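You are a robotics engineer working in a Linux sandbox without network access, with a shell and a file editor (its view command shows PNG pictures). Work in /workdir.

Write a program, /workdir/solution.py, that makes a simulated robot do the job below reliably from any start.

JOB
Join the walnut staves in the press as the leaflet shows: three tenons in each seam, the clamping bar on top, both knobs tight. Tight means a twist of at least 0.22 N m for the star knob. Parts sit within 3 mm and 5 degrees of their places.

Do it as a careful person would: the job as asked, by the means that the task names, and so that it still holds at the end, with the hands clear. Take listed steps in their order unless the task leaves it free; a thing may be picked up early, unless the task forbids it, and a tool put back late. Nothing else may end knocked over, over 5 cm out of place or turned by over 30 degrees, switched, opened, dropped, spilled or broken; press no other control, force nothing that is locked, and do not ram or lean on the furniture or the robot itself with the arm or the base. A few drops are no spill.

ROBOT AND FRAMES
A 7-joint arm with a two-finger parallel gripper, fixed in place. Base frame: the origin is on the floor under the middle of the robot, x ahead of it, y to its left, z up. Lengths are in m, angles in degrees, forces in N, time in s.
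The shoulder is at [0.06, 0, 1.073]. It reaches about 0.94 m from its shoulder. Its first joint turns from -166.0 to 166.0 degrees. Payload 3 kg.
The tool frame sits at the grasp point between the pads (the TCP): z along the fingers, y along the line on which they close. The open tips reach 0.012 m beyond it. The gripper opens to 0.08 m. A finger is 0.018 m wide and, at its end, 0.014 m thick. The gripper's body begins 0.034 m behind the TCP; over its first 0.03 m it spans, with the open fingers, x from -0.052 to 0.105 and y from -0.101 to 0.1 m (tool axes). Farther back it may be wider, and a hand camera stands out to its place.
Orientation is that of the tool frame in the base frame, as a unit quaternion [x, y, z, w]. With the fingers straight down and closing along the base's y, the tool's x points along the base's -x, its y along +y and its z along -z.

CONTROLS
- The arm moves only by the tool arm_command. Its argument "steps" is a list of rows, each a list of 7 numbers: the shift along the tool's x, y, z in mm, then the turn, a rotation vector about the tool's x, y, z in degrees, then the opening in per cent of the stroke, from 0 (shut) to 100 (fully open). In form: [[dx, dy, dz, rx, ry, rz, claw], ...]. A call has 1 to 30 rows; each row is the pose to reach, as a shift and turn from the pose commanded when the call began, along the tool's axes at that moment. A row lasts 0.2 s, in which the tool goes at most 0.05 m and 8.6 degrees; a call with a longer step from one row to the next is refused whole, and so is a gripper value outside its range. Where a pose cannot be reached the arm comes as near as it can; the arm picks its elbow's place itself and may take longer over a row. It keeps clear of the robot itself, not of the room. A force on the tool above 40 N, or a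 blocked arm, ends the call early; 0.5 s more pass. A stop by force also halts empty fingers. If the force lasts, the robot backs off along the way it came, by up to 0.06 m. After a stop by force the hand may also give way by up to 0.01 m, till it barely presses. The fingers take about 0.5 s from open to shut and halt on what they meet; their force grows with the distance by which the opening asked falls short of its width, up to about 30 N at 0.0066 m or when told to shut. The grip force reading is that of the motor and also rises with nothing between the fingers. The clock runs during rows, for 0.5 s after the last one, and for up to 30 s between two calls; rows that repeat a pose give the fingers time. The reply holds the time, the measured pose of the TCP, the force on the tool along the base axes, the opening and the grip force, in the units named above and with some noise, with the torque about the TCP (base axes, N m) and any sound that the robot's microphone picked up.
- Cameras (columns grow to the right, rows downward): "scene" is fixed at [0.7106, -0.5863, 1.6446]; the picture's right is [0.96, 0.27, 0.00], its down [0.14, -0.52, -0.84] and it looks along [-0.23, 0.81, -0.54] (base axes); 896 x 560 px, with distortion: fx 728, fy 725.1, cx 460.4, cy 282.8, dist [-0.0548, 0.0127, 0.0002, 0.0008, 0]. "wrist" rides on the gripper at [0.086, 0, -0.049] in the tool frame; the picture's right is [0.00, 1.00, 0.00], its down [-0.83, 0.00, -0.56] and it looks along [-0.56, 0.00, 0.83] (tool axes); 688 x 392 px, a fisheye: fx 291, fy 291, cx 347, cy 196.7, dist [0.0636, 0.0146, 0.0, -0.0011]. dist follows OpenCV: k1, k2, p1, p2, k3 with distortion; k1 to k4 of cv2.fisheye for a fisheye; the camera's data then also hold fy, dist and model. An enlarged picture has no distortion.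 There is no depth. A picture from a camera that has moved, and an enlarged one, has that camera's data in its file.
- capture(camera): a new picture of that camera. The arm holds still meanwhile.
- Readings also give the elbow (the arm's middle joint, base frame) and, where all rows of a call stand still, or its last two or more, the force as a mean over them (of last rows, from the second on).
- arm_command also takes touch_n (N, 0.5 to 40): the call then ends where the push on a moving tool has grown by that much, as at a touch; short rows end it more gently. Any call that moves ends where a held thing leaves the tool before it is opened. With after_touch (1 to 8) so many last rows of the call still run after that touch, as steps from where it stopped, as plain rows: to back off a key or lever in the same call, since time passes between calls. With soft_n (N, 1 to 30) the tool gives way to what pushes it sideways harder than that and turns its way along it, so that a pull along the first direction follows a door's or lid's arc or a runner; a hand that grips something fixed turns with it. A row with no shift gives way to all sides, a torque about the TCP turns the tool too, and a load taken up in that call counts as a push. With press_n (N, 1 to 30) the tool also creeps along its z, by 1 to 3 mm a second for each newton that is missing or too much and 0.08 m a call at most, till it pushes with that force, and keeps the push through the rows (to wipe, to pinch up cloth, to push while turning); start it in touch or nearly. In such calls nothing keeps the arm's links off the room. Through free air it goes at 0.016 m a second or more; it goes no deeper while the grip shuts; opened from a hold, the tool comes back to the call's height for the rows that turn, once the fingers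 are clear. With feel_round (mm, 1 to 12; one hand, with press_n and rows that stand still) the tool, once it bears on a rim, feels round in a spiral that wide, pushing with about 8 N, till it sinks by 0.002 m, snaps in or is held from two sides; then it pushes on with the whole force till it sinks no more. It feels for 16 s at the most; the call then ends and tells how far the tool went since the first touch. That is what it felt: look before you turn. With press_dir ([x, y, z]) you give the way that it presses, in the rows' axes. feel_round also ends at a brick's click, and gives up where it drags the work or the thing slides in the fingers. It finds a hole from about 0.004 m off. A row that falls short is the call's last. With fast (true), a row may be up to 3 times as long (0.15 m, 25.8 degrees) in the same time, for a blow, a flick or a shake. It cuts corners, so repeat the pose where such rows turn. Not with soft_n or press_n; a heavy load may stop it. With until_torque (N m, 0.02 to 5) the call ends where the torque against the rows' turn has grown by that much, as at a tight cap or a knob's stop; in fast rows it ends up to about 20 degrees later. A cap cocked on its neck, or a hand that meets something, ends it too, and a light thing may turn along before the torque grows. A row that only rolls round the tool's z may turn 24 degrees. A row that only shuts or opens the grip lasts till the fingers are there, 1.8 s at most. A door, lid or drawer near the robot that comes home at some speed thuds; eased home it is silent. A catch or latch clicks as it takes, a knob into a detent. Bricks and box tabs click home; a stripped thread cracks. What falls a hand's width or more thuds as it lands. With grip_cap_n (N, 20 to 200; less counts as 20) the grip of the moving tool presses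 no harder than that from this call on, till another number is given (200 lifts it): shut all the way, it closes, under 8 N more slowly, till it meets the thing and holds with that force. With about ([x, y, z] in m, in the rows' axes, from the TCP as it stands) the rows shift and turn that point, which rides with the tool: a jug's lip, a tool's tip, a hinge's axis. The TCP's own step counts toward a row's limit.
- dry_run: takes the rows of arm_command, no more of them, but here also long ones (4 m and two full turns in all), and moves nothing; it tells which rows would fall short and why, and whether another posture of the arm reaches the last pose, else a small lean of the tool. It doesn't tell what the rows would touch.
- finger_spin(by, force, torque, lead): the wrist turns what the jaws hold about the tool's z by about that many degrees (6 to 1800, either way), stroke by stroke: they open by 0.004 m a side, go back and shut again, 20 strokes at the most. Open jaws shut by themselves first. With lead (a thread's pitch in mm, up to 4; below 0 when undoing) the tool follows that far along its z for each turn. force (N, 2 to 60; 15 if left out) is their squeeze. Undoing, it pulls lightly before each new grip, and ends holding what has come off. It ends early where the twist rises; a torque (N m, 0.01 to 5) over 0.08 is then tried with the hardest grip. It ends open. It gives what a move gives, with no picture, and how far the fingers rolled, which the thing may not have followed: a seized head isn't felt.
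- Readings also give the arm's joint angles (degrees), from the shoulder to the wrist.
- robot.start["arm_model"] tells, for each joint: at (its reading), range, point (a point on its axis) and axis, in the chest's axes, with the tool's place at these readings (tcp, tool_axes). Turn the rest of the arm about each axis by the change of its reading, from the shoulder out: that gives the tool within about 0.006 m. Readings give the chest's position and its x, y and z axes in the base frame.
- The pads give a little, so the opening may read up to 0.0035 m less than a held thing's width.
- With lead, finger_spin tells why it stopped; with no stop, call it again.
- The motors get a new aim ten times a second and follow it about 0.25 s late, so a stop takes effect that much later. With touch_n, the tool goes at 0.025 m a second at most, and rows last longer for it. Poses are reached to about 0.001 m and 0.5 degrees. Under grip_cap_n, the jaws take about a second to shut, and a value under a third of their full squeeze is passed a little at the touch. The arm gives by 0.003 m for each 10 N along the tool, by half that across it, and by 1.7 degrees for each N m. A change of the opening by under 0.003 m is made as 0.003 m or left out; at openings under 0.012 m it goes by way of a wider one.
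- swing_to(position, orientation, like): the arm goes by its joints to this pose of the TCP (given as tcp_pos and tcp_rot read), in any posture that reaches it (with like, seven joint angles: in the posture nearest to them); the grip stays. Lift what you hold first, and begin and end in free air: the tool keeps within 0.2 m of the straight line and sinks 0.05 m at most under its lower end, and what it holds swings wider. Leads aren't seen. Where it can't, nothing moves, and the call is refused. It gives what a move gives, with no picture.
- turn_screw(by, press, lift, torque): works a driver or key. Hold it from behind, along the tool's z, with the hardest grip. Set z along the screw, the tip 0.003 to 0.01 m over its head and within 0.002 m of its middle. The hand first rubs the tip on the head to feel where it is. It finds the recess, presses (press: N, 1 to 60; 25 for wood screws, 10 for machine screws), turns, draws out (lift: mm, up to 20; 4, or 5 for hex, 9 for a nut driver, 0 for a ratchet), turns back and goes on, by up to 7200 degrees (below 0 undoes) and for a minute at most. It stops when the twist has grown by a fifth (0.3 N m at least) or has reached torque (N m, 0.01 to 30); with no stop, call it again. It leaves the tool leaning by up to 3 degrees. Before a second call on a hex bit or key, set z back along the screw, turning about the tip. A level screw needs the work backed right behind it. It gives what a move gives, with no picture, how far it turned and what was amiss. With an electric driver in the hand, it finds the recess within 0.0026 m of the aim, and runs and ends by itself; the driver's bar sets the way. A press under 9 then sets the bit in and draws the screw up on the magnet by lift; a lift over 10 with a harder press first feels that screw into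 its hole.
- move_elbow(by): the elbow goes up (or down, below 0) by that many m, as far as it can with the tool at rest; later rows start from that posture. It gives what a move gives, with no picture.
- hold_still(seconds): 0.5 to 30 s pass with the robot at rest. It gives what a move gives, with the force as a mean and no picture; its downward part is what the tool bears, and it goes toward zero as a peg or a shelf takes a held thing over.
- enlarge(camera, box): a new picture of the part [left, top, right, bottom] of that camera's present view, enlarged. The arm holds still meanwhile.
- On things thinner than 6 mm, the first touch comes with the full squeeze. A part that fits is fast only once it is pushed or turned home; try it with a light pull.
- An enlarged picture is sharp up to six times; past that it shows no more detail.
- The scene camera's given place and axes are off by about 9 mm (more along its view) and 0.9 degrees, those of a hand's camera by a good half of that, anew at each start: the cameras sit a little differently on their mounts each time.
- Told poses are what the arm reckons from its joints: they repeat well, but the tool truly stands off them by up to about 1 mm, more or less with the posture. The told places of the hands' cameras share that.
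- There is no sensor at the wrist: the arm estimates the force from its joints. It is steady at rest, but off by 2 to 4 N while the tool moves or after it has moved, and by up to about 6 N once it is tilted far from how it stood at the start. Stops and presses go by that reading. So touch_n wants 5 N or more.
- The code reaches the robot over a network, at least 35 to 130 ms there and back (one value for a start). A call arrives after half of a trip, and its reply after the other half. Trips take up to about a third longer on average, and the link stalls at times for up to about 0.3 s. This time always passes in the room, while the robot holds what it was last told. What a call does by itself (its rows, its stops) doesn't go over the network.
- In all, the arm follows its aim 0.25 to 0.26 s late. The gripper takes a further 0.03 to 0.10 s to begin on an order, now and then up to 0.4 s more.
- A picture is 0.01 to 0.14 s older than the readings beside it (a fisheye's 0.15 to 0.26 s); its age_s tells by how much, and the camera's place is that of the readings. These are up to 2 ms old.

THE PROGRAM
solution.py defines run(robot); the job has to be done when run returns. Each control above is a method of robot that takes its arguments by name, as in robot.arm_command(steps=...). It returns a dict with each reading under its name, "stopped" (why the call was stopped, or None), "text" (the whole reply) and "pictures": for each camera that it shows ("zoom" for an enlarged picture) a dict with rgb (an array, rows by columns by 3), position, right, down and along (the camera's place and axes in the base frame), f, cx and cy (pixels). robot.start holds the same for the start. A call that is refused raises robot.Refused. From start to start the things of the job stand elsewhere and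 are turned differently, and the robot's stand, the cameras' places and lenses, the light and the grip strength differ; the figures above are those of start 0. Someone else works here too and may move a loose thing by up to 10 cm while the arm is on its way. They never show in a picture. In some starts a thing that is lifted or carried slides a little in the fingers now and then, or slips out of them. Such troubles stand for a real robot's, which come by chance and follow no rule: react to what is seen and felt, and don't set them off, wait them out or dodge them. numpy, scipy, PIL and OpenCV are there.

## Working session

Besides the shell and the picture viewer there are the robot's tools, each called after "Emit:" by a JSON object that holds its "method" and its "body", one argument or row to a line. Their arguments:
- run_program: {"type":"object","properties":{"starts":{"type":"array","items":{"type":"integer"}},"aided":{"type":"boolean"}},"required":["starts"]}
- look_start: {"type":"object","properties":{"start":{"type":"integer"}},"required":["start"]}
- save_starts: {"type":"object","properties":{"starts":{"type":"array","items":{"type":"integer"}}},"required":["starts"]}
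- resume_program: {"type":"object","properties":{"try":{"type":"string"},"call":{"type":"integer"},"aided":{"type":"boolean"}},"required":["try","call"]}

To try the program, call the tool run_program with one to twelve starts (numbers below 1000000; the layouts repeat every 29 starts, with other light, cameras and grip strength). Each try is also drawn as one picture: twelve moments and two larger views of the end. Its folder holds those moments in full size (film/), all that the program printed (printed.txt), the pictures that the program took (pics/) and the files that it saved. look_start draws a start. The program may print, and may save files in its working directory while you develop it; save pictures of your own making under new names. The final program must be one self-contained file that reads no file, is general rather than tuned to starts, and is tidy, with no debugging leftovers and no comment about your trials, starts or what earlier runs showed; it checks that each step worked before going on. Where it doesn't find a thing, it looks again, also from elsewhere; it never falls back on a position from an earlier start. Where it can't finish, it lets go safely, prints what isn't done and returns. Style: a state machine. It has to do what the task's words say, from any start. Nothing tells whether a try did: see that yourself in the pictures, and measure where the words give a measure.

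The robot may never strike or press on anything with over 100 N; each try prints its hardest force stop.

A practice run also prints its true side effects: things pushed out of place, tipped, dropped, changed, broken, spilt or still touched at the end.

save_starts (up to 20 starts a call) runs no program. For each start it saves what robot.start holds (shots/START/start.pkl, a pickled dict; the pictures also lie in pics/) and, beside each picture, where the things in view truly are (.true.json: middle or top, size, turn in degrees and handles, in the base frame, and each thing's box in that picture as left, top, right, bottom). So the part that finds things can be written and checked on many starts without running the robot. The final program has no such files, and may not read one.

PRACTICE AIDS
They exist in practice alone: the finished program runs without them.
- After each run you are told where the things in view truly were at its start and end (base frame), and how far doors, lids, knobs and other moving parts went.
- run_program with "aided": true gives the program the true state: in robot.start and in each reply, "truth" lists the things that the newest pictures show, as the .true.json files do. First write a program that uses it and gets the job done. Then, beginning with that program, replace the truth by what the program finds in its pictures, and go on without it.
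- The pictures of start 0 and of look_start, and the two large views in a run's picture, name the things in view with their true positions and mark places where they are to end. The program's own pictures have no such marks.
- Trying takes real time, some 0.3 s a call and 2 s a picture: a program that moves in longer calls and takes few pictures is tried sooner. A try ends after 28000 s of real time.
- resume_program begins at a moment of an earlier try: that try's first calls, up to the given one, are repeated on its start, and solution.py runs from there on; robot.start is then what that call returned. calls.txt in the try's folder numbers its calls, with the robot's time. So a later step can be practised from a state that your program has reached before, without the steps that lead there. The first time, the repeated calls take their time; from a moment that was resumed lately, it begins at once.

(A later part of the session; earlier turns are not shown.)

```bash
cd /workdir; cat src/75_look.py src/50_eyes.py src/55_find.py
```

```text
# ---------------------------------------------------------------- looking about

VIEW_SLACK = (0.3 * MM,) * 3 + (0.03,) * 3
FIXED = (1e-6,) * 3 + (1e-4,) * 3
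IN_HAND = (5 * MM, 0.5 * MM, 3 * MM, 1.0, 2.0, 1.0)
GOOD_FIT = 0.55


def find_press(arm, eyes):
    """Swings the hand round at a safe height till the wrist camera shows the press; gives it and that view."""
    chain, shape = arm.chain, press_shape()
    first = chain.polar(arm.pose[:3, 3])[0]
    for distance, offset in itertools.product((0.64, 0.52), (0, -40, 40, -80, 80, -120, 120)):
        bearing = first + offset
        spot = upright(*chain.from_polar(bearing, distance, TABLE), bearing)
        station = eyes.facing(spot[:3, 3], 0.55, bearing + 180, 28 if distance > 0.6 else 16)
        if abs(bearing) > 150 or chain.solve(station) is None:
            continue
        arm.run_freely(chain.sweep(arm.pose, station, round_shoulder=True), rest=3)
        arm.set_elbow(0.0)
        view = eyes.shoot(box_points(spot, (0.35, 0.3, 0)))
        plan = Plan([view], maple, spot, (0.45, 0.6), [TABLE + PRESS_HEIGHT], 3 * MM)
        for pose in plan.rectangles(PRESS_LENGTH, PRESS_WIDTH, 3):
            press = Body(shape, pose)
            search(press, [view], (6 * MM, 6 * MM, 3 * MM, 0.2, 0.2, 1.5))
            refine({press: (press.pose.copy(), (20 * MM, 20 * MM, 5 * MM, 0.08, 0.08, 10.0))}, [view])
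            share, count = agreement(press, [view], tolerance=1.5 * MM)
            if share > 0.7 and count > 0.3 * len(shape.point):
                press.pose = upright(*press.pose[:2, 3], TABLE + PRESS_HEIGHT, yaw_of(press.pose))
                if apply(inverse(press.pose), chain.shoulder)[1] > 0:
                    press.pose = press.pose @ turn(z=180)
                return press, view
    raise Trouble("the press was not found")


class Lookout:
    """Takes the wrist camera to where it sees well, and keeps what is known of the bench up to date."""

    def __init__(self, arm, eyes, planner):
        self.arm, self.eyes, self.planner, self.bench = arm, eyes, planner, planner.bench

    def view_from(self, station, points):
        self.arm.travel(self.planner.route(self.arm, station))
        return self.eyes.shoot(points)

    def stations(self, target, distances, yaws, slants):
        """The tool poses with room about them, from which the wrist camera faces a target."""
        room = Room(self.arm.chain, self.bench.obstacles())
        for distance, yaw, slant in itertools.product(distances, yaws, slants):
            tool = self.eyes.facing(target, distance, yaw, slant)
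            if room.admits([tool], Arm.FULL_OPENING, self.bench.held, gap=0.015):
                yield tool

    def outward(self, target, *offsets):
        """The hand's yaws at which the wrist camera looks away from the robot at a target, or aslant of that."""
        return self.arm.chain.polar(target)[0] + 180 + np.array(offsets)

    def calibrate(self, far_view):
        """Finds the true mounts of both cameras, and the press's pose, from pictures of the press."""
        press, eyes, views = self.bench.press, self.eyes, [far_view]
        for yaw in (180, 270, 360):
            self.arm.travel(self.planner.route(self.arm, press.pose @ shift(z=0.35) @ turn(z=yaw) @ FINGERS_DOWN))
            views += [eyes.shoot(box_points(press.pose @ shift(end * 0.11), (0.1, 0.055, 0.01))) for end in (1, -1)]
        for view in views:
            lock_on(view, press, (9 * MM, 9 * MM, 6 * MM, 0.4, 0.4, 0.8))
        refine({press: (press.pose.copy(), (15 * MM, 15 * MM, 0.5 * MM, 0.05, 0.05, 2.0))}, views,
               reaches=(3 * MM, 1.5 * MM, 1 * MM, 0.6 * MM), mount=eyes.mount["wrist"], slack=VIEW_SLACK)
        if min(agreement(press, [view])[0] for view in views[1:]) < 0.65:
            eyes.mount["wrist"].error = np.eye(4)
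            raise Trouble("the pictures of the press do not agree")
        view = eyes.shoot(box_points(press.pose @ shift(z=0.13), (0.23, 0.08, 0.16)), "scene")
        lock_on(view, press, (12 * MM,) * 3 + (0.5,) * 3)
        refine({press: (press.pose.copy(), FIXED)}, [view], reaches=(3 * MM, 2 * MM, 1 * MM), mount=view.mount, slack=FIXED)
        eyes.scene_is_sure = agreement(press, [view], tolerance=0.8 * MM)[0] > 0.6

    def survey(self):
        """Checks all loose things against new pictures and finds those that are missing, from other sides if need be."""
        bench, views = self.bench, []
        for back, aslant, slants in ((0.0, 0, (28, 20, 12, 36, 44)), (0.08, 45, (14, 22, 30, 40)), (-0.08, -45, (22, 14, 30, 40))):
            spots = [bench.press.pose @ shift(along, back, -PRESS_HEIGHT) for along in np.linspace(-0.42, 0.42, 5)]
            for spot in spots[::1 if bench.local(self.arm.pose)[0, 3] < 0 else -1]:
                yaws = self.outward(spot[:3, 3], aslant, aslant / 2, 0)
                for station in itertools.islice(self.stations(spot[:3, 3], (0.55, 0.65), yaws, slants), 1):
                    views.append(self.view_from(station, box_points(spot, (0.22, 0.25, 0.03))))
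            self.find_leaflet(views)
            self.take_stock(views)
            for stave in [part for part in bench.loose if part.kind is MORTISED_STAVE]:
                self.identify(stave)
            if bench.rack:
                self.inspect_rack()
            if not bench.missing():
                return
        raise Trouble("not found: " + ", ".join(kind.name for kind in bench.missing()))

    def find_leaflet(self, views):
        """The leaflet leans at the back of the bench, where the hand has to keep clear of it."""
        bench, trials = self.bench, []
        if bench.leaflet and agreement(bench.leaflet, views, bench.in_view(bench.leaflet), tolerance=2 * MM)[0] > 0.5:
            return
        shape = leaflet_shape()
        for along in np.arange(-0.42, 0.43, 0.035):
            leaflet = Body(shape, bench.press.pose @ shift(along) @ LEAFLET_LINE)
            near = sorted(views, key=lambda view: -view.sees(apply(leaflet.pose, shape.point)).sum())[:2]
            search(leaflet, near, (12 * MM, 4 * MM, 7 * MM, 0.2, 1.5, 0.9))
            refine({leaflet: (leaflet.pose.copy(), (20 * MM,) * 3 + (1.0, 3.0, 3.0))}, near, reaches=(5 * MM, 3 * MM))
            trials.append((agreement(leaflet, near, tolerance=2 * MM)[0], leaflet))
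        share, leaflet = max(trials, key=lambda trial: trial[0])
        bench.leaflet = leaflet if share > 0.5 else None

    def take_stock(self, views):
        bench = self.bench
        for part in [part for part in (*bench.loose, bench.rack) if part and part.kind is not TENON]:
            if fit_standing(part, views, bench.in_view(part), doubt=2 * MM, tolerance=1 * MM) < GOOD_FIT:
                bench.forget(part)
        missing, area = bench.missing(), (bench.press.pose @ shift(0, 0.06), (0.62, 0.33))
        staves = sum(missing[kind] for kind in STAVES) - sum(part.kind is MORTISED_STAVE for part in bench.loose)
        found = find_parts(LAST_STAVE, staves, views, *area, bench.in_view())
        bench.loose += found
        for stave in found:
            if mortise_darkness(stave, views, bench.in_view(stave)) > 0.25:
                stave.become(MORTISED_STAVE)
                fit_standing(stave, views, bench.in_view(stave), doubt=2 * MM)
        if not bench.rack:
            bench.rack = next(iter(find_parts(RACK, 1, views, *area, bench.in_view())), None)
        for kind in (BAR, KNOB):
            bench.loose += find_parts(kind, missing[kind], views, *area, bench.in_view())

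    def identify(self, stave):
        """Chalk ticks mark the edges that have mortises: an inner stave has them along its lower edge too."""
        middle, ratios = stave.middle()[:3, 3], []
        blocks = [(thing.pose, thing.shape.solids) for thing in self.bench.things()]
        ticks = tick_points(stave, True)[:, 0, 20]
        yaws = [yaw_of(stave.pose) + side + aslant for aslant in (0, 30, -30, 55, -55) for side in (90, -90)]
        stations = list(self.stations(middle, (0.3, 0.4), yaws, (36, 24, 48)))
        stations.sort(key=lambda tool: behind_blocks(self.eyes.camera_pose("wrist", tool)[:3, 3], ticks, blocks).sum())
        for _ in range(4):
            if not stations:
                break
            view = self.view_from(stations[0], stave.outline(0.005))
            stations = [tool for tool in stations if np.linalg.norm(tool[:3, 3] - stations[0][:3, 3]) > 0.1]
            if fit_standing(stave, [view], self.bench.in_view(stave), doubt=3 * MM) < GOOD_FIT:
                break
            ratios += tick_ratios(stave, view, self.bench.in_view(stave))
            if len(ratios) >= 2 and not 0.25 < np.median(ratios) < 0.55:
                stave.become(INNER_STAVE if np.median(ratios) > 0.4 else FIRST_STAVE)
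                return
        self.bench.forget(stave)

    def inspect_rack(self):
        """Finds which way round the rack stands and which of its slots hold a tenon."""
        bench, trials = self.bench, []
        middle = bench.rack.pose[:3, 3]
        stations = self.stations(middle, (0.26, 0.36, 0.46), self.outward(middle, 0, 40, -40), (18, 28, 8, 40))
        views = [self.view_from(station, bench.rack.outline(0.02)) for station in itertools.islice(stations, 1)]
        pose = bench.rack.pose
        bench.forget(bench.rack)
        for yaw in (0, 90):
            rack = Part(RACK, pose @ turn(z=yaw))
            tenons = [Part(TENON, rack.pose @ slot) for slot in RACK_SLOTS]
            trials.append((fit_standing(rack, views, bench.in_view() + tenons), rack))
        quality, rack = max(trials, key=lambda trial: trial[0])
        if quality > GOOD_FIT:
            tenons = [Part(TENON, rack.pose @ slot) for slot in RACK_SLOTS]
            bench.rack = rack
            bench.loose += tenons
            for tenon in tenons:
                if fit_standing(tenon, views, bench.in_view(tenon), doubt=0.7 * MM, tolerance=0.4 * MM) < GOOD_FIT:
                    bench.forget(tenon)

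    def confirm(self, part):
        """Measures a loose part from close above it. Tells whether it is still about where it was."""
        bench, before = self.bench, part.pose.copy()
        view = self.eyes.shoot(part.outline(0.012))
        if fit_standing(part, [view], bench.in_view(part), doubt=3 * MM) < GOOD_FIT:
            part.pose = before
            return False
        if bench.in_rack(part):
            for other in [bench.rack, *(other for other in bench.loose if other is not part and bench.in_rack(other))]:
                other.pose = shift(*(part.pose[:2, 3] - before[:2, 3])) @ other.pose
        return True

    def measure_load(self, *more_points):
        """Measures how the held part lies between the fingers; gives the view, which also holds the other points."""
        part, arm = self.bench.held, self.arm
        outline = part.outline(0.004)
        outline[:, 0] = np.clip(outline[:, 0], -0.04, 0.075)
        view = self.eyes.shoot(np.vstack([apply(arm.pose, outline), *more_points]))
        before = part.pose
        slides = itertools.product((0, 6, -6, 12, -12), (0, 5, 10, -5), (0, 7, -7, 15, -15))
        for along, down, pitch in sorted(slides, key=np.linalg.norm):
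            part.pose = shift(along * MM, 0, down * MM) @ turn(y=pitch) @ before
            search(part, [view], (2 * MM, 0.4 * MM, 1.5 * MM, 0.3, 1.5, 0.3))
            refine({part: (part.pose.copy(), IN_HAND)}, [view])
            share, count = agreement(part, [view])
            if share > 0.75 and count > 20:
                return view
        part.pose = before
        raise Trouble(f"the {part.kind.name} cannot be made out in the hand")

    def measure_ends(self):
        """The wrist camera does not see the ends of a long part in the hand; the scene camera may."""
        part, others = self.bench.held, self.bench.things()
        if not self.eyes.scene_is_sure:
            return
        view = self.eyes.shoot(apply(self.arm.pose, part.outline(0.03)), "scene")
        trials = []
        for along in sorted(np.arange(-0.112, 0.113, 0.016), key=abs):
            trial = Body(part.shape, part.pose @ shift(along), held=True)
            search(trial, [view], (5 * MM, 0.4 * MM, 0.4 * MM, 0, 0, 0), others)
            refine({trial: (trial.pose.copy(), (10 * MM, 0.6 * MM, 0.6 * MM, 0.1, 0.1, 0.1))}, [view], others)
            share, count = agreement(trial, [view], others, "end", 0.7 * MM)
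            if share > 0.7 and count > 12:
                along = (inverse(part.pose) @ trial.pose)[0, 3]
                if abs(along) > (3 * MM if "mortise" in part.shape.tag else 1 * MM):
                    part.pose = part.pose @ shift(along)
                return

    def measure_built(self, part):
        """Measures a part that has been set in the press; tells how well the view confirms it."""
        others, prior = self.bench.in_view(part), (3 * MM, 3 * MM, 1.5 * MM, 0.5, 0.5, 1.0)
        view = self.eyes.shoot(part.outline(0.006))
        search(part, [view], (1 * MM,) * 3 + (0.3,) * 3, others)
        refine({part: (part.pose.copy(), prior)}, [view], others)
        return quality_of(part, [view], others)

    def measure_knob(self, knob, place):
        """Measures the height and the turn of a knob on its rod; tells whether it is there."""
        others, trials = self.bench.in_view(knob), []
        view = self.eyes.shoot(knob.outline(0.008))
        for yaw in (0, 20, 40):
            trial = Part(KNOB, upright(*(self.bench.press.pose @ place)[:2, 3], knob.pose[2, 3], yaw_of(knob.pose) + yaw))
            search(trial, [view], (0.7 * MM, 0.7 * MM, 1.5 * MM, 0, 0, 6.0), others)
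            refine({trial: (trial.pose.copy(), (1 * MM, 1 * MM, 3 * MM, 0.1, 0.1, 20.0))}, [view], others)
            trials.append((quality_of(trial, [view], others), trial.pose))
        quality, pose = max(trials, key=lambda trial: trial[0])
        if quality > GOOD_FIT:
            knob.pose = pose
        return quality > GOOD_FIT
# ---------------------------------------------------------------- the cameras

WRIST_CAMERA_AT = (0.086, 0.0, -0.049)
WRIST_CAMERA_SLANT = 34.2
SHARPEST_ZOOM = 6.0


class Eyes:
    """Takes enlarged pictures of given places, with the arm at rest."""

    def __init__(self, robot, arm):
        self.robot, self.arm = robot, arm
        pictures = robot.start["pictures"]
        self.lens = {name: Lens(picture) for name, picture in pictures.items()}
        self.scene_told = told_pose(pictures["scene"])
        in_tool = inverse(arm.pose) @ told_pose(pictures["wrist"])
        in_tool[:3, 3] = WRIST_CAMERA_AT
        self.scene_is_sure = False
        self.mount = {"wrist": Mount([5 * MM] * 3 + [0.6] * 3, in_tool), "scene": Mount([12 * MM] * 3 + [1.0] * 3)}

    def camera_pose(self, camera, tool):
        mount = self.mount[camera]
        return (tool @ mount.in_tool if camera == "wrist" else self.scene_told) @ mount.error

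    def shoot(self, points, camera="wrist", margin=3.0):
        """An enlarged picture that holds those of the points that the camera has in view."""
        lens = self.lens[camera]
        pixels = lens.project(apply(inverse(self.camera_pose(camera, self.arm.pose)), points))
        pixels = pixels[lens.inside(pixels, -20)]
        if not len(pixels):
            raise Trouble(f"the place is outside the {camera} camera's view")
        low, high = np.maximum(pixels.min(axis=0) - margin, 0), np.minimum(pixels.max(axis=0) + margin, lens.size)
        half = np.maximum((high - low) / 2, lens.size / SHARPEST_ZOOM / 2)
        middle = np.clip((low + high) / 2, half, lens.size - half)
        box = [int(round(value)) for value in (*(middle - half), *(middle + half))]
        picture = self.robot.enlarge(camera=camera, box=box)["pictures"]["zoom"]
        return View(picture, self.mount[camera], self.arm.pose, self.arm.width, self.arm.chain.limbs(self.arm.joints))

    def facing(self, target, distance, yaw, slant=WRIST_CAMERA_SLANT):
        """The tool pose from which the wrist camera looks at a target, slanted from straight down."""
        tool = turn(z=yaw) @ FINGERS_DOWN @ turn(y=WRIST_CAMERA_SLANT - slant)
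        camera = self.camera_pose("wrist", tool)
        tool[:3, 3] = target - distance * camera[:3, 2] - camera[:3, 3]
        return tool


def box_points(pose, half):
    """The corners, edge middles and face middles of a box about a pose."""
    return apply(pose, np.array(list(itertools.product((-1, 0, 1), repeat=3))) * half)
# ---------------------------------------------------------------- finding things on the bench


def ramp(value, zero, one):
    return np.clip((value - zero) / (one - zero), 0, 1)


def tints(rgb):
    """Red against green and green against blue."""
    light = np.log(rgb.astype(np.float32) + 4)
    return light[..., :2] - light[..., 1:]


def tint_image(view):
    """A view's tints, relative to the grey that prevails in it."""
    smooth = cv2.GaussianBlur(view.rgb, (0, 0), 0.8)
    tint = tints(smooth)
    plain = (smooth.min(axis=2) > 30) & (smooth.max(axis=2) < 245)
    grey = np.array([0.02, 0.05], np.float32)
    for width in (0.2, 0.1, 0.06):
        near = plain & (np.abs(tint - grey).max(axis=2) < width)
        if near.mean() > 0.03:
            grey = np.median(tint[near], axis=0)
    return tint - grey


def maple(red, yellow):
    return ramp(yellow, 0.06, 0.13) * ramp(red / np.maximum(yellow, 0.01), 0.85, 0.6) * ramp(red, -0.06, -0.02)


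def walnut(red, yellow):
    return ramp(red, 0.05, 0.11) * ramp(red / np.maximum(yellow, 0.01), 0.55, 0.8) * ramp(red, 0.5, 0.38)


def orange(red, yellow):
    return ramp(red, 0.28, 0.42) * ramp(yellow, 0.1, 0.2)


class Plan:
    """A map, seen from above, of where something of one material may stand between two heights."""

    def __init__(self, views, material, frame, half, heights, cell=2 * MM):
        self.cell, self.frame, self.half = cell, at_height(frame, max(heights)), np.array(half, float)
        x, y = np.meshgrid(*(np.arange(-extent, extent, cell) for extent in half))
        self.points = apply(self.frame, np.stack([x, y, 0 * x], axis=-1))
        total, count = np.zeros(x.shape, np.float32), np.zeros(x.shape, np.float32)
        for view in views:
            seen = view.sees(self.points[::3, ::3].reshape(-1, 3)).reshape(x[::3, ::3].shape)
            seen = cv2.resize(seen.astype(np.float32), x.shape[::-1]) > 0.9
            colour = material(*np.moveaxis(tint_image(view), 2, 0)).astype(np.float32)
            levels = [sample(colour, view.pixels(self.points + (height - max(heights)) * UP)) for height in heights]
            total += seen * (levels[-1] + 2 * np.min(levels, axis=0)) / 3
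            count += seen
        self.share = total / np.maximum(count, 1)

    def blank(self, body):
        """Takes the place of a known body off the map."""
        low, high = body.shape.bulk[0, :, :2]
        local = apply(inverse(body.pose), self.points)[..., :2]
        if lean_of(body.pose) < 10:
            self.share[np.all((local > low) & (local < high), axis=-1)] = 0

    def rectangles(self, length, width, count, period=180.0, least=0.25):
        """The poses at which a rectangle is best filled with the colour and least surrounded by it."""
        reach = int((math.hypot(length, width) / 2 + 0.015) / self.cell)
        x, y = np.meshgrid(*[np.arange(-reach, reach + 1) * self.cell] * 2)
        best, best_yaw = np.full(self.share.shape, -1, np.float32), np.zeros(self.share.shape)
        for yaw in np.arange(0, period, math.degrees(0.018 / length)):
            cos, sin = math.cos(math.radians(yaw)), math.sin(math.radians(yaw))
            beyond_end, beyond_side = np.abs(cos * x + sin * y) - length / 2, np.abs(cos * y - sin * x) - width / 2
            inside = np.maximum(beyond_end, beyond_side) < 0
            sides = (beyond_end < 0) & (np.abs(beyond_side - 0.007) < 0.004)
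            ends = (beyond_side < 0) & (np.abs(beyond_end - 0.008) < 0.005)
            kernel = inside / inside.sum() - 0.45 * sides / sides.sum() - 0.15 * ends / ends.sum()
            merit = cv2.filter2D(self.share, -1, kernel.astype(np.float32), borderType=cv2.BORDER_CONSTANT)
            best, best_yaw = np.maximum(best, merit), np.where(merit > best, yaw, best_yaw)
        peaks = np.argwhere((best >= cv2.dilate(best, np.ones((9, 9), np.uint8))) & (best > least))
        peaks = sorted(peaks, key=lambda peak: -best[tuple(peak)])[:count]
        return [self.frame @ upright(*(peak[::-1] * self.cell - self.half), 0, best_yaw[tuple(peak)]) for peak in peaks]
```

```bash
cd /workdir; cat src/80_job.py dev/devrun.py dev/lg dev/ed.py build.sh
```

```text
# ---------------------------------------------------------------- the job

SEAT_PUSH = 15.0
SEATED = 2.5 * MM
THREAD_PITCH = 1.25 * MM
STROKE = 240.0
TIGHT = 0.4
MOST_TROUBLES = 30


class Job:
    """The state machine. Each state is a method that does one thing, checks it and returns the next state."""

    def __init__(self, robot):
        self.robot = robot
        self.arm = Arm(robot)
        self.eyes = Eyes(robot, self.arm)
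        self.bench = self.planner = self.lookout = self.errand = self.seat_pose = None
        self.troubles = 0
        self.tight = False

    def run(self, state):
        while state:
            try:
                state = state()
            except (Trouble, self.robot.Refused) as trouble:
                print(f"Trouble in state {state.__name__}: {trouble}")
                self.troubles += 1
                state = None if state == self.give_up else self.give_up if self.troubles > MOST_TROUBLES else self.recover
        self.report()

    def go(self, goal, swivel=0.0):
        self.arm.travel(self.planner.route(self.arm, goal, swivel))

    # ------------------------------------------------------------ finding things

    def calibrate(self):
        press, view = find_press(self.arm, self.eyes)
        planner = Planner(self.arm.chain, Bench(press, self.arm.chain.shoulder))
        lookout = Lookout(self.arm, self.eyes, planner)
        lookout.calibrate(view)
        self.bench, self.planner, self.lookout = planner.bench, planner, lookout
        return self.survey

    def survey(self):
        self.lookout.survey()
        return self.choose

    def choose(self):
        if len(self.bench.built) == len(STEPS):
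            return self.tighten
        self.errand = self.planner.next_errand()
        if not self.errand:
            raise Trouble(f"the hand cannot get at the {STEPS[len(self.bench.built)][0].name}")
        return self.approach

    # ------------------------------------------------------------ taking a part

    def approach(self):
        part, grip = self.errand.part, self.errand.grip
        self.arm.opening = grip.opening
        self.go(raised(grip.on(part.pose), LOOK_HEIGHT[part.kind]), self.errand.swivel)
        if not self.lookout.confirm(part):
            raise Trouble(f"the {part.kind.name} is not where it was")
        return self.grasp if self.planner.still_takes(self.errand) else self.choose

    def grasp(self):
        arm, part, grip = self.arm, self.errand.part, self.errand.grip
        tool = grip.on(part.pose)
        if arm.touch(raised(tool, 0.04), tool) > 2.5 * MM:
            raise Trouble(f"something is in the way of the grip on the {part.kind.name}")
        arm.set_opening(0.0, rows=3)
        if not self.grips(part):
            arm.set_opening(grip.opening)
            raise Trouble(f"the fingers missed the {part.kind.name}")
        self.bench.take(part, arm.pose @ inverse(grip.lean))
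        return self.slide if self.errand.way == SLIDE else self.lift

    def grips(self, part):
        return -3.5 * MM < self.arm.width - GRIP_WIDTH[part.kind] < (6 if part.kind is KNOB else 2) * MM

    def check_grip(self):
        if not self.grips(self.bench.held):
            raise Trouble(f"the {self.bench.held.kind.name} has left the fingers")

    def lift(self):
        self.arm.move(raised(self.arm.pose, 0.03), rest=2, stride=0.015)
        self.check_grip()
        self.lookout.measure_load()
        return self.carry

    def carry(self):
        errand, part = self.errand, self.bench.held
        self.planner.destination(errand, self.arm.pose)
        height = SEAT_DEPTH[part.kind] + 2 * HOVER if errand.way == SEAT else 0.04
        self.go(raised(errand.goal @ inverse(part.pose), height), errand.goal_swivel)
        self.check_grip()
        return self.aim if errand.way == SEAT else self.set_down

    # ------------------------------------------------------------ moving a part on the bench

    def slide(self):
        tool = self.errand.goal @ inverse(self.bench.held.pose)
        self.arm.touch(raised(self.arm.pose, SLIDE_LIFT), raised(tool, SLIDE_LIFT), tool, force=12.0)
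        self.let_go(self.bench.loose)
        return self.choose

    def set_down(self):
        part = self.bench.held
        self.lookout.measure_load()
        tool = self.errand.goal @ inverse(part.pose)
        self.arm.touch(raised(tool, 0.03), raised(tool, -4 * MM), force=6.0)
        if self.arm.pose[2, 3] > tool[2, 3] + 4 * MM:
            raise Trouble(f"the place for the {part.kind.name} is not free")
        self.let_go(self.bench.loose)
        return self.choose

    def let_go(self, among):
        """Opens the fingers and draws the hand up to where it sees the part."""
        arm, part = self.arm, self.bench.held
        self.bench.put(arm.pose, among)
        arm.set_opening(arm.width + 0.014, rows=3)
        arm.move(raised(arm.pose, LOOK_HEIGHT[part.kind]), rest=3, stride=0.03)

    # ------------------------------------------------------------ seating a part

    def aim(self):
        """Measures the part in the hand, and its seat if the same picture shows that."""
        arm, bench, part = self.arm, self.bench, self.bench.held
        seat = bench.local(self.errand.goal)
        support, place = (bench.press, np.eye(4)) if part.kind in (BAR, KNOB) else bench.support()
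        if part.kind is TENON:
            view = self.lookout.measure_load(box_points(self.errand.goal @ shift(z=-TENON_OUT), (0.05, 0.02, 0.005)))
            support = Body(support.shape, support.pose.copy())
            refine({support: (support.pose.copy(), (1 * MM, 1 * MM, 0.5 * MM, 0.1, 0.1, 0.2))}, [view],
                   bench.in_view(bench.support()[0]))
        elif part.kind is KNOB:
            views, tool = [], arm.pose
            for roll in (90, 0):
                arm.roll(twist_of(inverse(arm.pose) @ tool @ turn(z=roll))[5], rest=3)
                views.append(self.lookout.measure_load(box_points(self.errand.goal @ shift(z=-0.025), (0.012, 0.012, 0.015))))
            support = Body(support.shape, support.pose.copy())
            refine({support: (support.pose.copy(), (2 * MM, 2 * MM, 1 * MM, 0.01, 0.01, 0.01))}, views, [part])
        else:
            self.lookout.measure_load()
            self.lookout.measure_ends()
        if abs(wrap(yaw_of(bench.local(support.pose)))) > 90:
            place = place @ turn(z=180)
        self.seat_pose = support.pose @ inverse(place) @ seat
        return self.seat

    def seat(self):
        arm, part = self.arm, self.bench.held
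        tool = self.seat_pose @ inverse(part.pose)
        room = Room(arm.chain, self.bench.obstacles())
        if not room.admits(column_over(tool, SEAT_DEPTH[part.kind]), arm.width, gap=-2 * MM, swivel=arm.swivel):
            return self.carry
        arm.move(raised(tool, SEAT_DEPTH[part.kind] + HOVER), rest=3)
        arm.touch(raised(tool, SEAT_DEPTH[part.kind] + 0.5 * HOVER), raised(tool, -2 * MM))
        self.check_grip()
        push = 6.0 if part.kind is KNOB else SEAT_PUSH
        arm.press(push, -UP)
        if arm.pose[2, 3] > tool[2, 3] + SEATED:
            arm.press(10.0, -UP, feel_round=3)
        self.check_grip()
        if arm.pose[2, 3] > tool[2, 3] + SEATED:
            raise Trouble(f"the {part.kind.name} does not go down into its seat")
        if part.kind is KNOB:
            return self.run_down
        self.let_go(self.bench.built)
        return self.check_seat

    def check_seat(self):
        bench, part = self.bench, self.bench.built[-1]
        quality = self.lookout.measure_built(part)
        off = inverse(STEPS[len(bench.built) - 1][1]) @ bench.local(part.pose)
        if quality < GOOD_FIT or np.linalg.norm(off[:3, 3]) > 3.5 * MM or lean_of(off) > 4:
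            bench.loose.append(bench.built.pop())
            raise Trouble(f"the {part.kind.name} does not sit in its place")
        return self.choose

    # ------------------------------------------------------------ the knobs

    def run_down(self):
        """Starts a knob on its thread and turns it, in long strokes, till it is a turn short of the bar."""
        arm, knob = self.arm, self.bench.held
        tool = arm.pose
        gap = (tool @ knob.pose)[2, 3] - KNOB_HEIGHT - self.bench.built[BAR_STEP].pose[2, 3]
        arm.press(2.0, -UP, rows=2)
        arm.roll(STROKE, until_torque=0.25)
        self.check_grip()
        if arm.touch(raised(arm.pose, 6 * MM), force=7.0) < 2 * MM:
            raise Trouble("the knob has not taken the thread")
        sink = THREAD_PITCH * STROKE / 360
        for stroke in range(1, int((gap - THREAD_PITCH) / sink)):
            arm.set_opening(KNOB_CLEAR, rows=1)
            arm.roll(-STROKE)
            arm.move(raised(tool, -sink * (stroke + 0.5)), rest=1)
            arm.set_opening(0.0, rows=1)
            self.check_grip()
            if not arm.roll(STROKE, until_torque=0.25):
                break
        self.let_go(self.bench.built)
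        return self.check_knob

    def check_knob(self):
        bench, knob = self.bench, self.bench.built[-1]
        if not self.lookout.measure_knob(knob, STEPS[len(bench.built) - 1][1]):
            bench.built.pop()
            raise Trouble("the knob is not on its rod")
        return self.choose

    def tighten(self):
        """Tightens the knobs in turn, till neither gives any more."""
        arm, knobs = self.arm, self.bench.built[-2:]
        for knob in (knobs[1], knobs[0], knobs[1], knobs[0]):
            arm.opening = KNOB_CLEAR
            tool, swivel = self.planner.spin_grip(knob)
            self.go(raised(tool, LOOK_HEIGHT[KNOB]), swivel)
            self.lookout.measure_knob(knob, self.bench.local(knob.pose))
            tool, swivel = self.planner.spin_grip(knob)
            if arm.touch(raised(tool, 0.03), tool) > 2.5 * MM:
                raise Trouble("something is in the way of the knob")
            reply = self.robot.finger_spin(by=1800, force=20, torque=TIGHT, lead=THREAD_PITCH / MM)
            print(reply["text"])
            arm.note(reply)
            arm.opening = KNOB_CLEAR
            arm.move(raised(arm.pose, LOOK_HEIGHT[KNOB]), rest=1, stride=0.03)
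        self.tight = True
        return self.retire

    # ------------------------------------------------------------ troubles and the end

    def recover(self):
        """Draws the hand out of whatever happened, and goes on with the part or looks at the bench anew."""
        arm, bench = self.arm, self.bench
        if not bench:
            return self.calibrate
        if bench.held and not self.grips(bench.held):
            bench.held = None
        if bench.held:
            arm.touch(raised(arm.pose, SEAT_DEPTH[bench.held.kind] + HOVER), force=15.0)
            return self.lift
        arm.set_opening(max(arm.opening, arm.width + 0.01))
        if arm.pose[2, 3] < 1.1:
            arm.touch(raised(arm.pose, 0.05), force=15.0)
        return self.survey

    def give_up(self):
        """Sets down what the hand holds."""
        if self.bench and self.bench.held:
            self.arm.touch(at_height(self.arm.pose, TABLE), force=6.0)
            self.let_go(self.bench.loose)
        return None

    def retire(self):
        """Takes the hand clear of the work."""
        chain = self.arm.chain
        bearing = chain.polar(self.bench.press.pose[:3, 3])[0]
        self.go(upright(*chain.from_polar(bearing, 0.38, 1.17), bearing + 180) @ FINGERS_DOWN)
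        return None

    def report(self):
        left = [kind.name for kind, _ in STEPS[len(self.bench.built) if self.bench else 0:]]
        if left:
            print("Not fitted:", ", ".join(left))
        print("The panel is joined and both knobs are tight." if self.tight else "The knobs are not tight.")


def run(robot):
    job = Job(robot)
    job.run(job.calibrate)
"""dev harness: logging, snapshots, resume"""
import sys,os,io,pickle,time,traceback,functools
import numpy as np, cv2
import rec, sol, dbg
from sol import *
from dbg import mm, overlay
KINDS={k.name:k for k in vars(sol).values() if isinstance(k,Kind)}
LOG=open('log.txt','w')
class G: robot=None; job=None; base=0; t=0; reply={}; depth=0; quiet=0
def ncalls(): return G.base+len(G.robot.calls)
def log(*a): print(f'[{ncalls()} {G.t:.0f}s]',*a,file=LOG,flush=True)
class Pk(pickle.Pickler):
    def persistent_id(s,o):
        if o is G.robot: return 'robot'
        if isinstance(o,Kind): return 'K'+o.name
        if isinstance(o,Shape):
            for k in KINDS.values():
                if k.shape is o: return 'S'+k.name
class Un(pickle.Unpickler):
    def persistent_load(s,i): return G.robot if i=='robot' else KINDS[i[1:]] if i[0]=='K' else KINDS[i[1:]].shape
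def loc(p):
    b=G.job.bench or getattr(G,'bench',None)
    return np.round(mm(twist_of(b.local(p) if b else p)),1)
def pos(part):
    if part.held: return 'held',np.round(mm(twist_of(G.job.errand.grip.hold@part.pose)),2)
    return loc(part.pose)
def describe(e):
    g=e.grip; tw=twist_of(inverse(turn(z=yaw_of(g.hold))@FINGERS_DOWN)@g.hold)
    return f'{e.way} {e.part.kind.name} at {loc(e.part.pose)} o{g.hold[0,3]*1000:.0f} d{-g.hold[2,3]*1000:.0f} p{tw[4]:.0f} l{twist_of(g.lean)[3]:.0f} open{g.opening*1000:.0f} sw{e.swivel:.0f}/{e.goal_swivel:.0f} cost{g.cost:.1f} -> {loc(e.goal)}'
def after(owner,name,fn):
    if not hasattr(owner,name): return
    f=getattr(owner,name)
    @functools.wraps(f)
    def w(*a,**k):
        r=f(*a,**k)
        try: fn(r,*a,**k)
        except Exception: log('LOGERR',name,traceback.format_exc())
        return r
    setattr(owner,name,w)
def save(name,view,bodies,others=()):
    os.makedirs('ov',exist_ok=True); cv2.imwrite(f'ov/{ncalls()}_{name}.jpg',overlay(view,bodies,others))
def install():
    def noted(r,arm,reply):
        G.t=reply['time_s']; G.reply=reply
        if G.robot.calls and G.job and (reply['stopped'] or reply.get('heard')): log('      stop:',(reply['stopped'] or '')[:150],'heard:',reply.get('heard'),'F',reply['force'],'w',reply['width'],'at',loc(arm.pose)[:3])
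    after(Arm,'note',noted)
    def shot(v,*a,**k): G.view=v
    after(Eyes,'shoot',shot)
    def bench(r,b,*a): G.bench=b
    after(Bench,'__init__',bench)
    after(Arm,'touch',lambda r,arm,*g,**k: log('    touch',np.round(mm(twist_of(inverse(g[-1])@arm.pose)),1),'F',G.reply['force'],'w',arm.width))
    after(Arm,'press',lambda r,arm,*g,**k: log('    press',k,np.round(mm(twist_of(inverse(G.job.seat_pose)@arm.pose@G.job.bench.held.pose)),1) if G.job.bench.held and G.job.seat_pose is not None else '','F',G.reply['force'],'w',arm.width))
    after(Lookout,'calibrate',lambda r,s,v: log('    mounts',{k:np.round(mm(twist_of(m.error)),1) for k,m in s.eyes.mount.items()},s.eyes.scene_is_sure,mm(twist_of(s.bench.press.pose))))
    after(Lookout,'find_leaflet',lambda r,s,v: log('    leaflet',s.bench.leaflet and loc(s.bench.leaflet.pose)))
    after(Lookout,'take_stock',lambda r,s,v: [log('    stock',p.kind.name,loc(p.pose),round(quality_of(p,v,s.bench.in_view(p),MM),2)) for p in [*s.bench.loose,s.bench.rack] if p and not s.bench.in_rack(p)])
    after(sol,'tick_ratios',lambda r,st,v,o: (log('    ticks',np.round(r,2)),save('id',v,[st],o)))
    after(Lookout,'inspect_rack',lambda r,s: log('    rack',s.bench.rack and loc(s.bench.rack.pose),[round(quality_of(p,[G.view],s.bench.in_view(p),0.4*MM),2) for p in s.bench.loose if p.kind is TENON]))
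    def conf(r,s,p): o=s.bench.in_view(p); log('    confirm',r,loc(p.pose),round(quality_of(p,[G.view],o),2)); save('confirm',G.view,[p],o)
    after(Lookout,'confirm',conf)
    def load(r,s,*a,**k): p=s.bench.held; log('    load',pos(p)[1],np.round(agreement(p,[G.view]),2),'w',s.arm.width); save('load',G.view,[p])
    after(Lookout,'measure_load',load)
    def ends(r,s): p=s.bench.held; log('    ends',pos(p)[1],np.round(agreement(p,[G.view],s.bench.things(),'end',0.7*MM),2)); save('ends',G.view,[p],s.bench.things())
    after(Lookout,'measure_ends',ends)
    def built(r,s,p,*a): log('    built',loc(p.pose),round(float(r),2)); save('built',G.view,[p],s.bench.in_view(p))
    after(Lookout,'measure_built',built); after(Lookout,'measure_knob',built)
    after(Planner,'next_errand',lambda r,s: log('    errand',r and describe(r)))
    try:
        import devmore; devmore.install(sys.modules[__name__])
    except ImportError: pass
    for name,f in list(vars(Job).items()):
        if callable(f) and f.__code__.co_argcount==1 and name not in('report','check_grip'):
            def make(name,f):
                @functools.wraps(f)
                def w(s):
                    if G.depth: return f(s)
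                    os.makedirs('snap',exist_ok=True)
                    with open(f'snap/{ncalls()}_{name}.pkl','wb') as o: Pk(o).dump((s,name,ncalls()))
                    t=time.process_time(); log(name); G.depth=1
                    try: return f(s)
                    except (Trouble,G.robot.Refused) as e: log('TROUBLE',name,e); raise
                    finally:
                        G.depth=0
                        if time.process_time()-t>6: log(f'    cpu {time.process_time()-t:.0f}s')
                        if G.stop and G.stop(s,name): raise SystemExit
                return w
            setattr(Job,name,make(name,f))
def load_snap(path):
    return Un(open(path,'rb')).load()
def main(robot,snap=None,stop=None,hook=None):
    G.robot=r=rec.Recorder(robot); G.stop=stop; install()
    try:
        if snap:
            job,name,G.base=load_snap(snap); G.job=job; job.arm.note(robot.start) if 'tcp_pos' in robot.start else None
            name=(hook and hook(job)) or name
            job.run(getattr(job,name))
        else:
            G.job=job=Job(r); job.run(job.calibrate)
    except SystemExit: print('stopped on purpose')
    except Exception: traceback.print_exc(file=sys.stdout); log(traceback.format_exc())
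    finally: r.save(); print('sim time',G.t)
#!/bin/bash
# lg run [from-call] [to-call] [grep]: compact log
f=$(ls -d /workdir/runs/$1* | head -1)/log.txt
awk -v a=${2:-0} -v b=${3:-99999} '{n=substr($1,2)+0; if ($0 !~ /^\[[0-9]/ || (n>=a && n<=b)) print}' $f | sed 's/np.float64//g; s/  */ /g; s/\[ /[/g; s/ \]/]/g; s/-0\.\([] ]\)/0\1/g; s/\.\([] ]\)/\1/g' | grep -E "${4:-.}" | cut -c1-${W:-190}
def sub(f,a,b,n=1):
    f='/workdir/'+f; t=open(f).read(); assert a in t,(f,a); assert n==0 or t.count(a)==1,(f,a,t.count(a)); open(f,'w').write(t.replace(a,b))
def cut(f,a,b,new=''):
    """replace from the start of a up to (not including) b; b=None -> end"""
    f='/workdir/'+f; t=open(f).read(); i=t.index(a); j=len(t) if b is None else t.index(b,i+1); open(f,'w').write(t[:i]+new+t[j:])
#!/bin/bash
cd /workdir && python3 - <<'P'
import glob,re
t='\n\n\n'.join(open(f).read().strip('\n') for f in sorted(glob.glob('src/*.py')))+'\n'
open('dev/sol.py','w').write(t)
P
```

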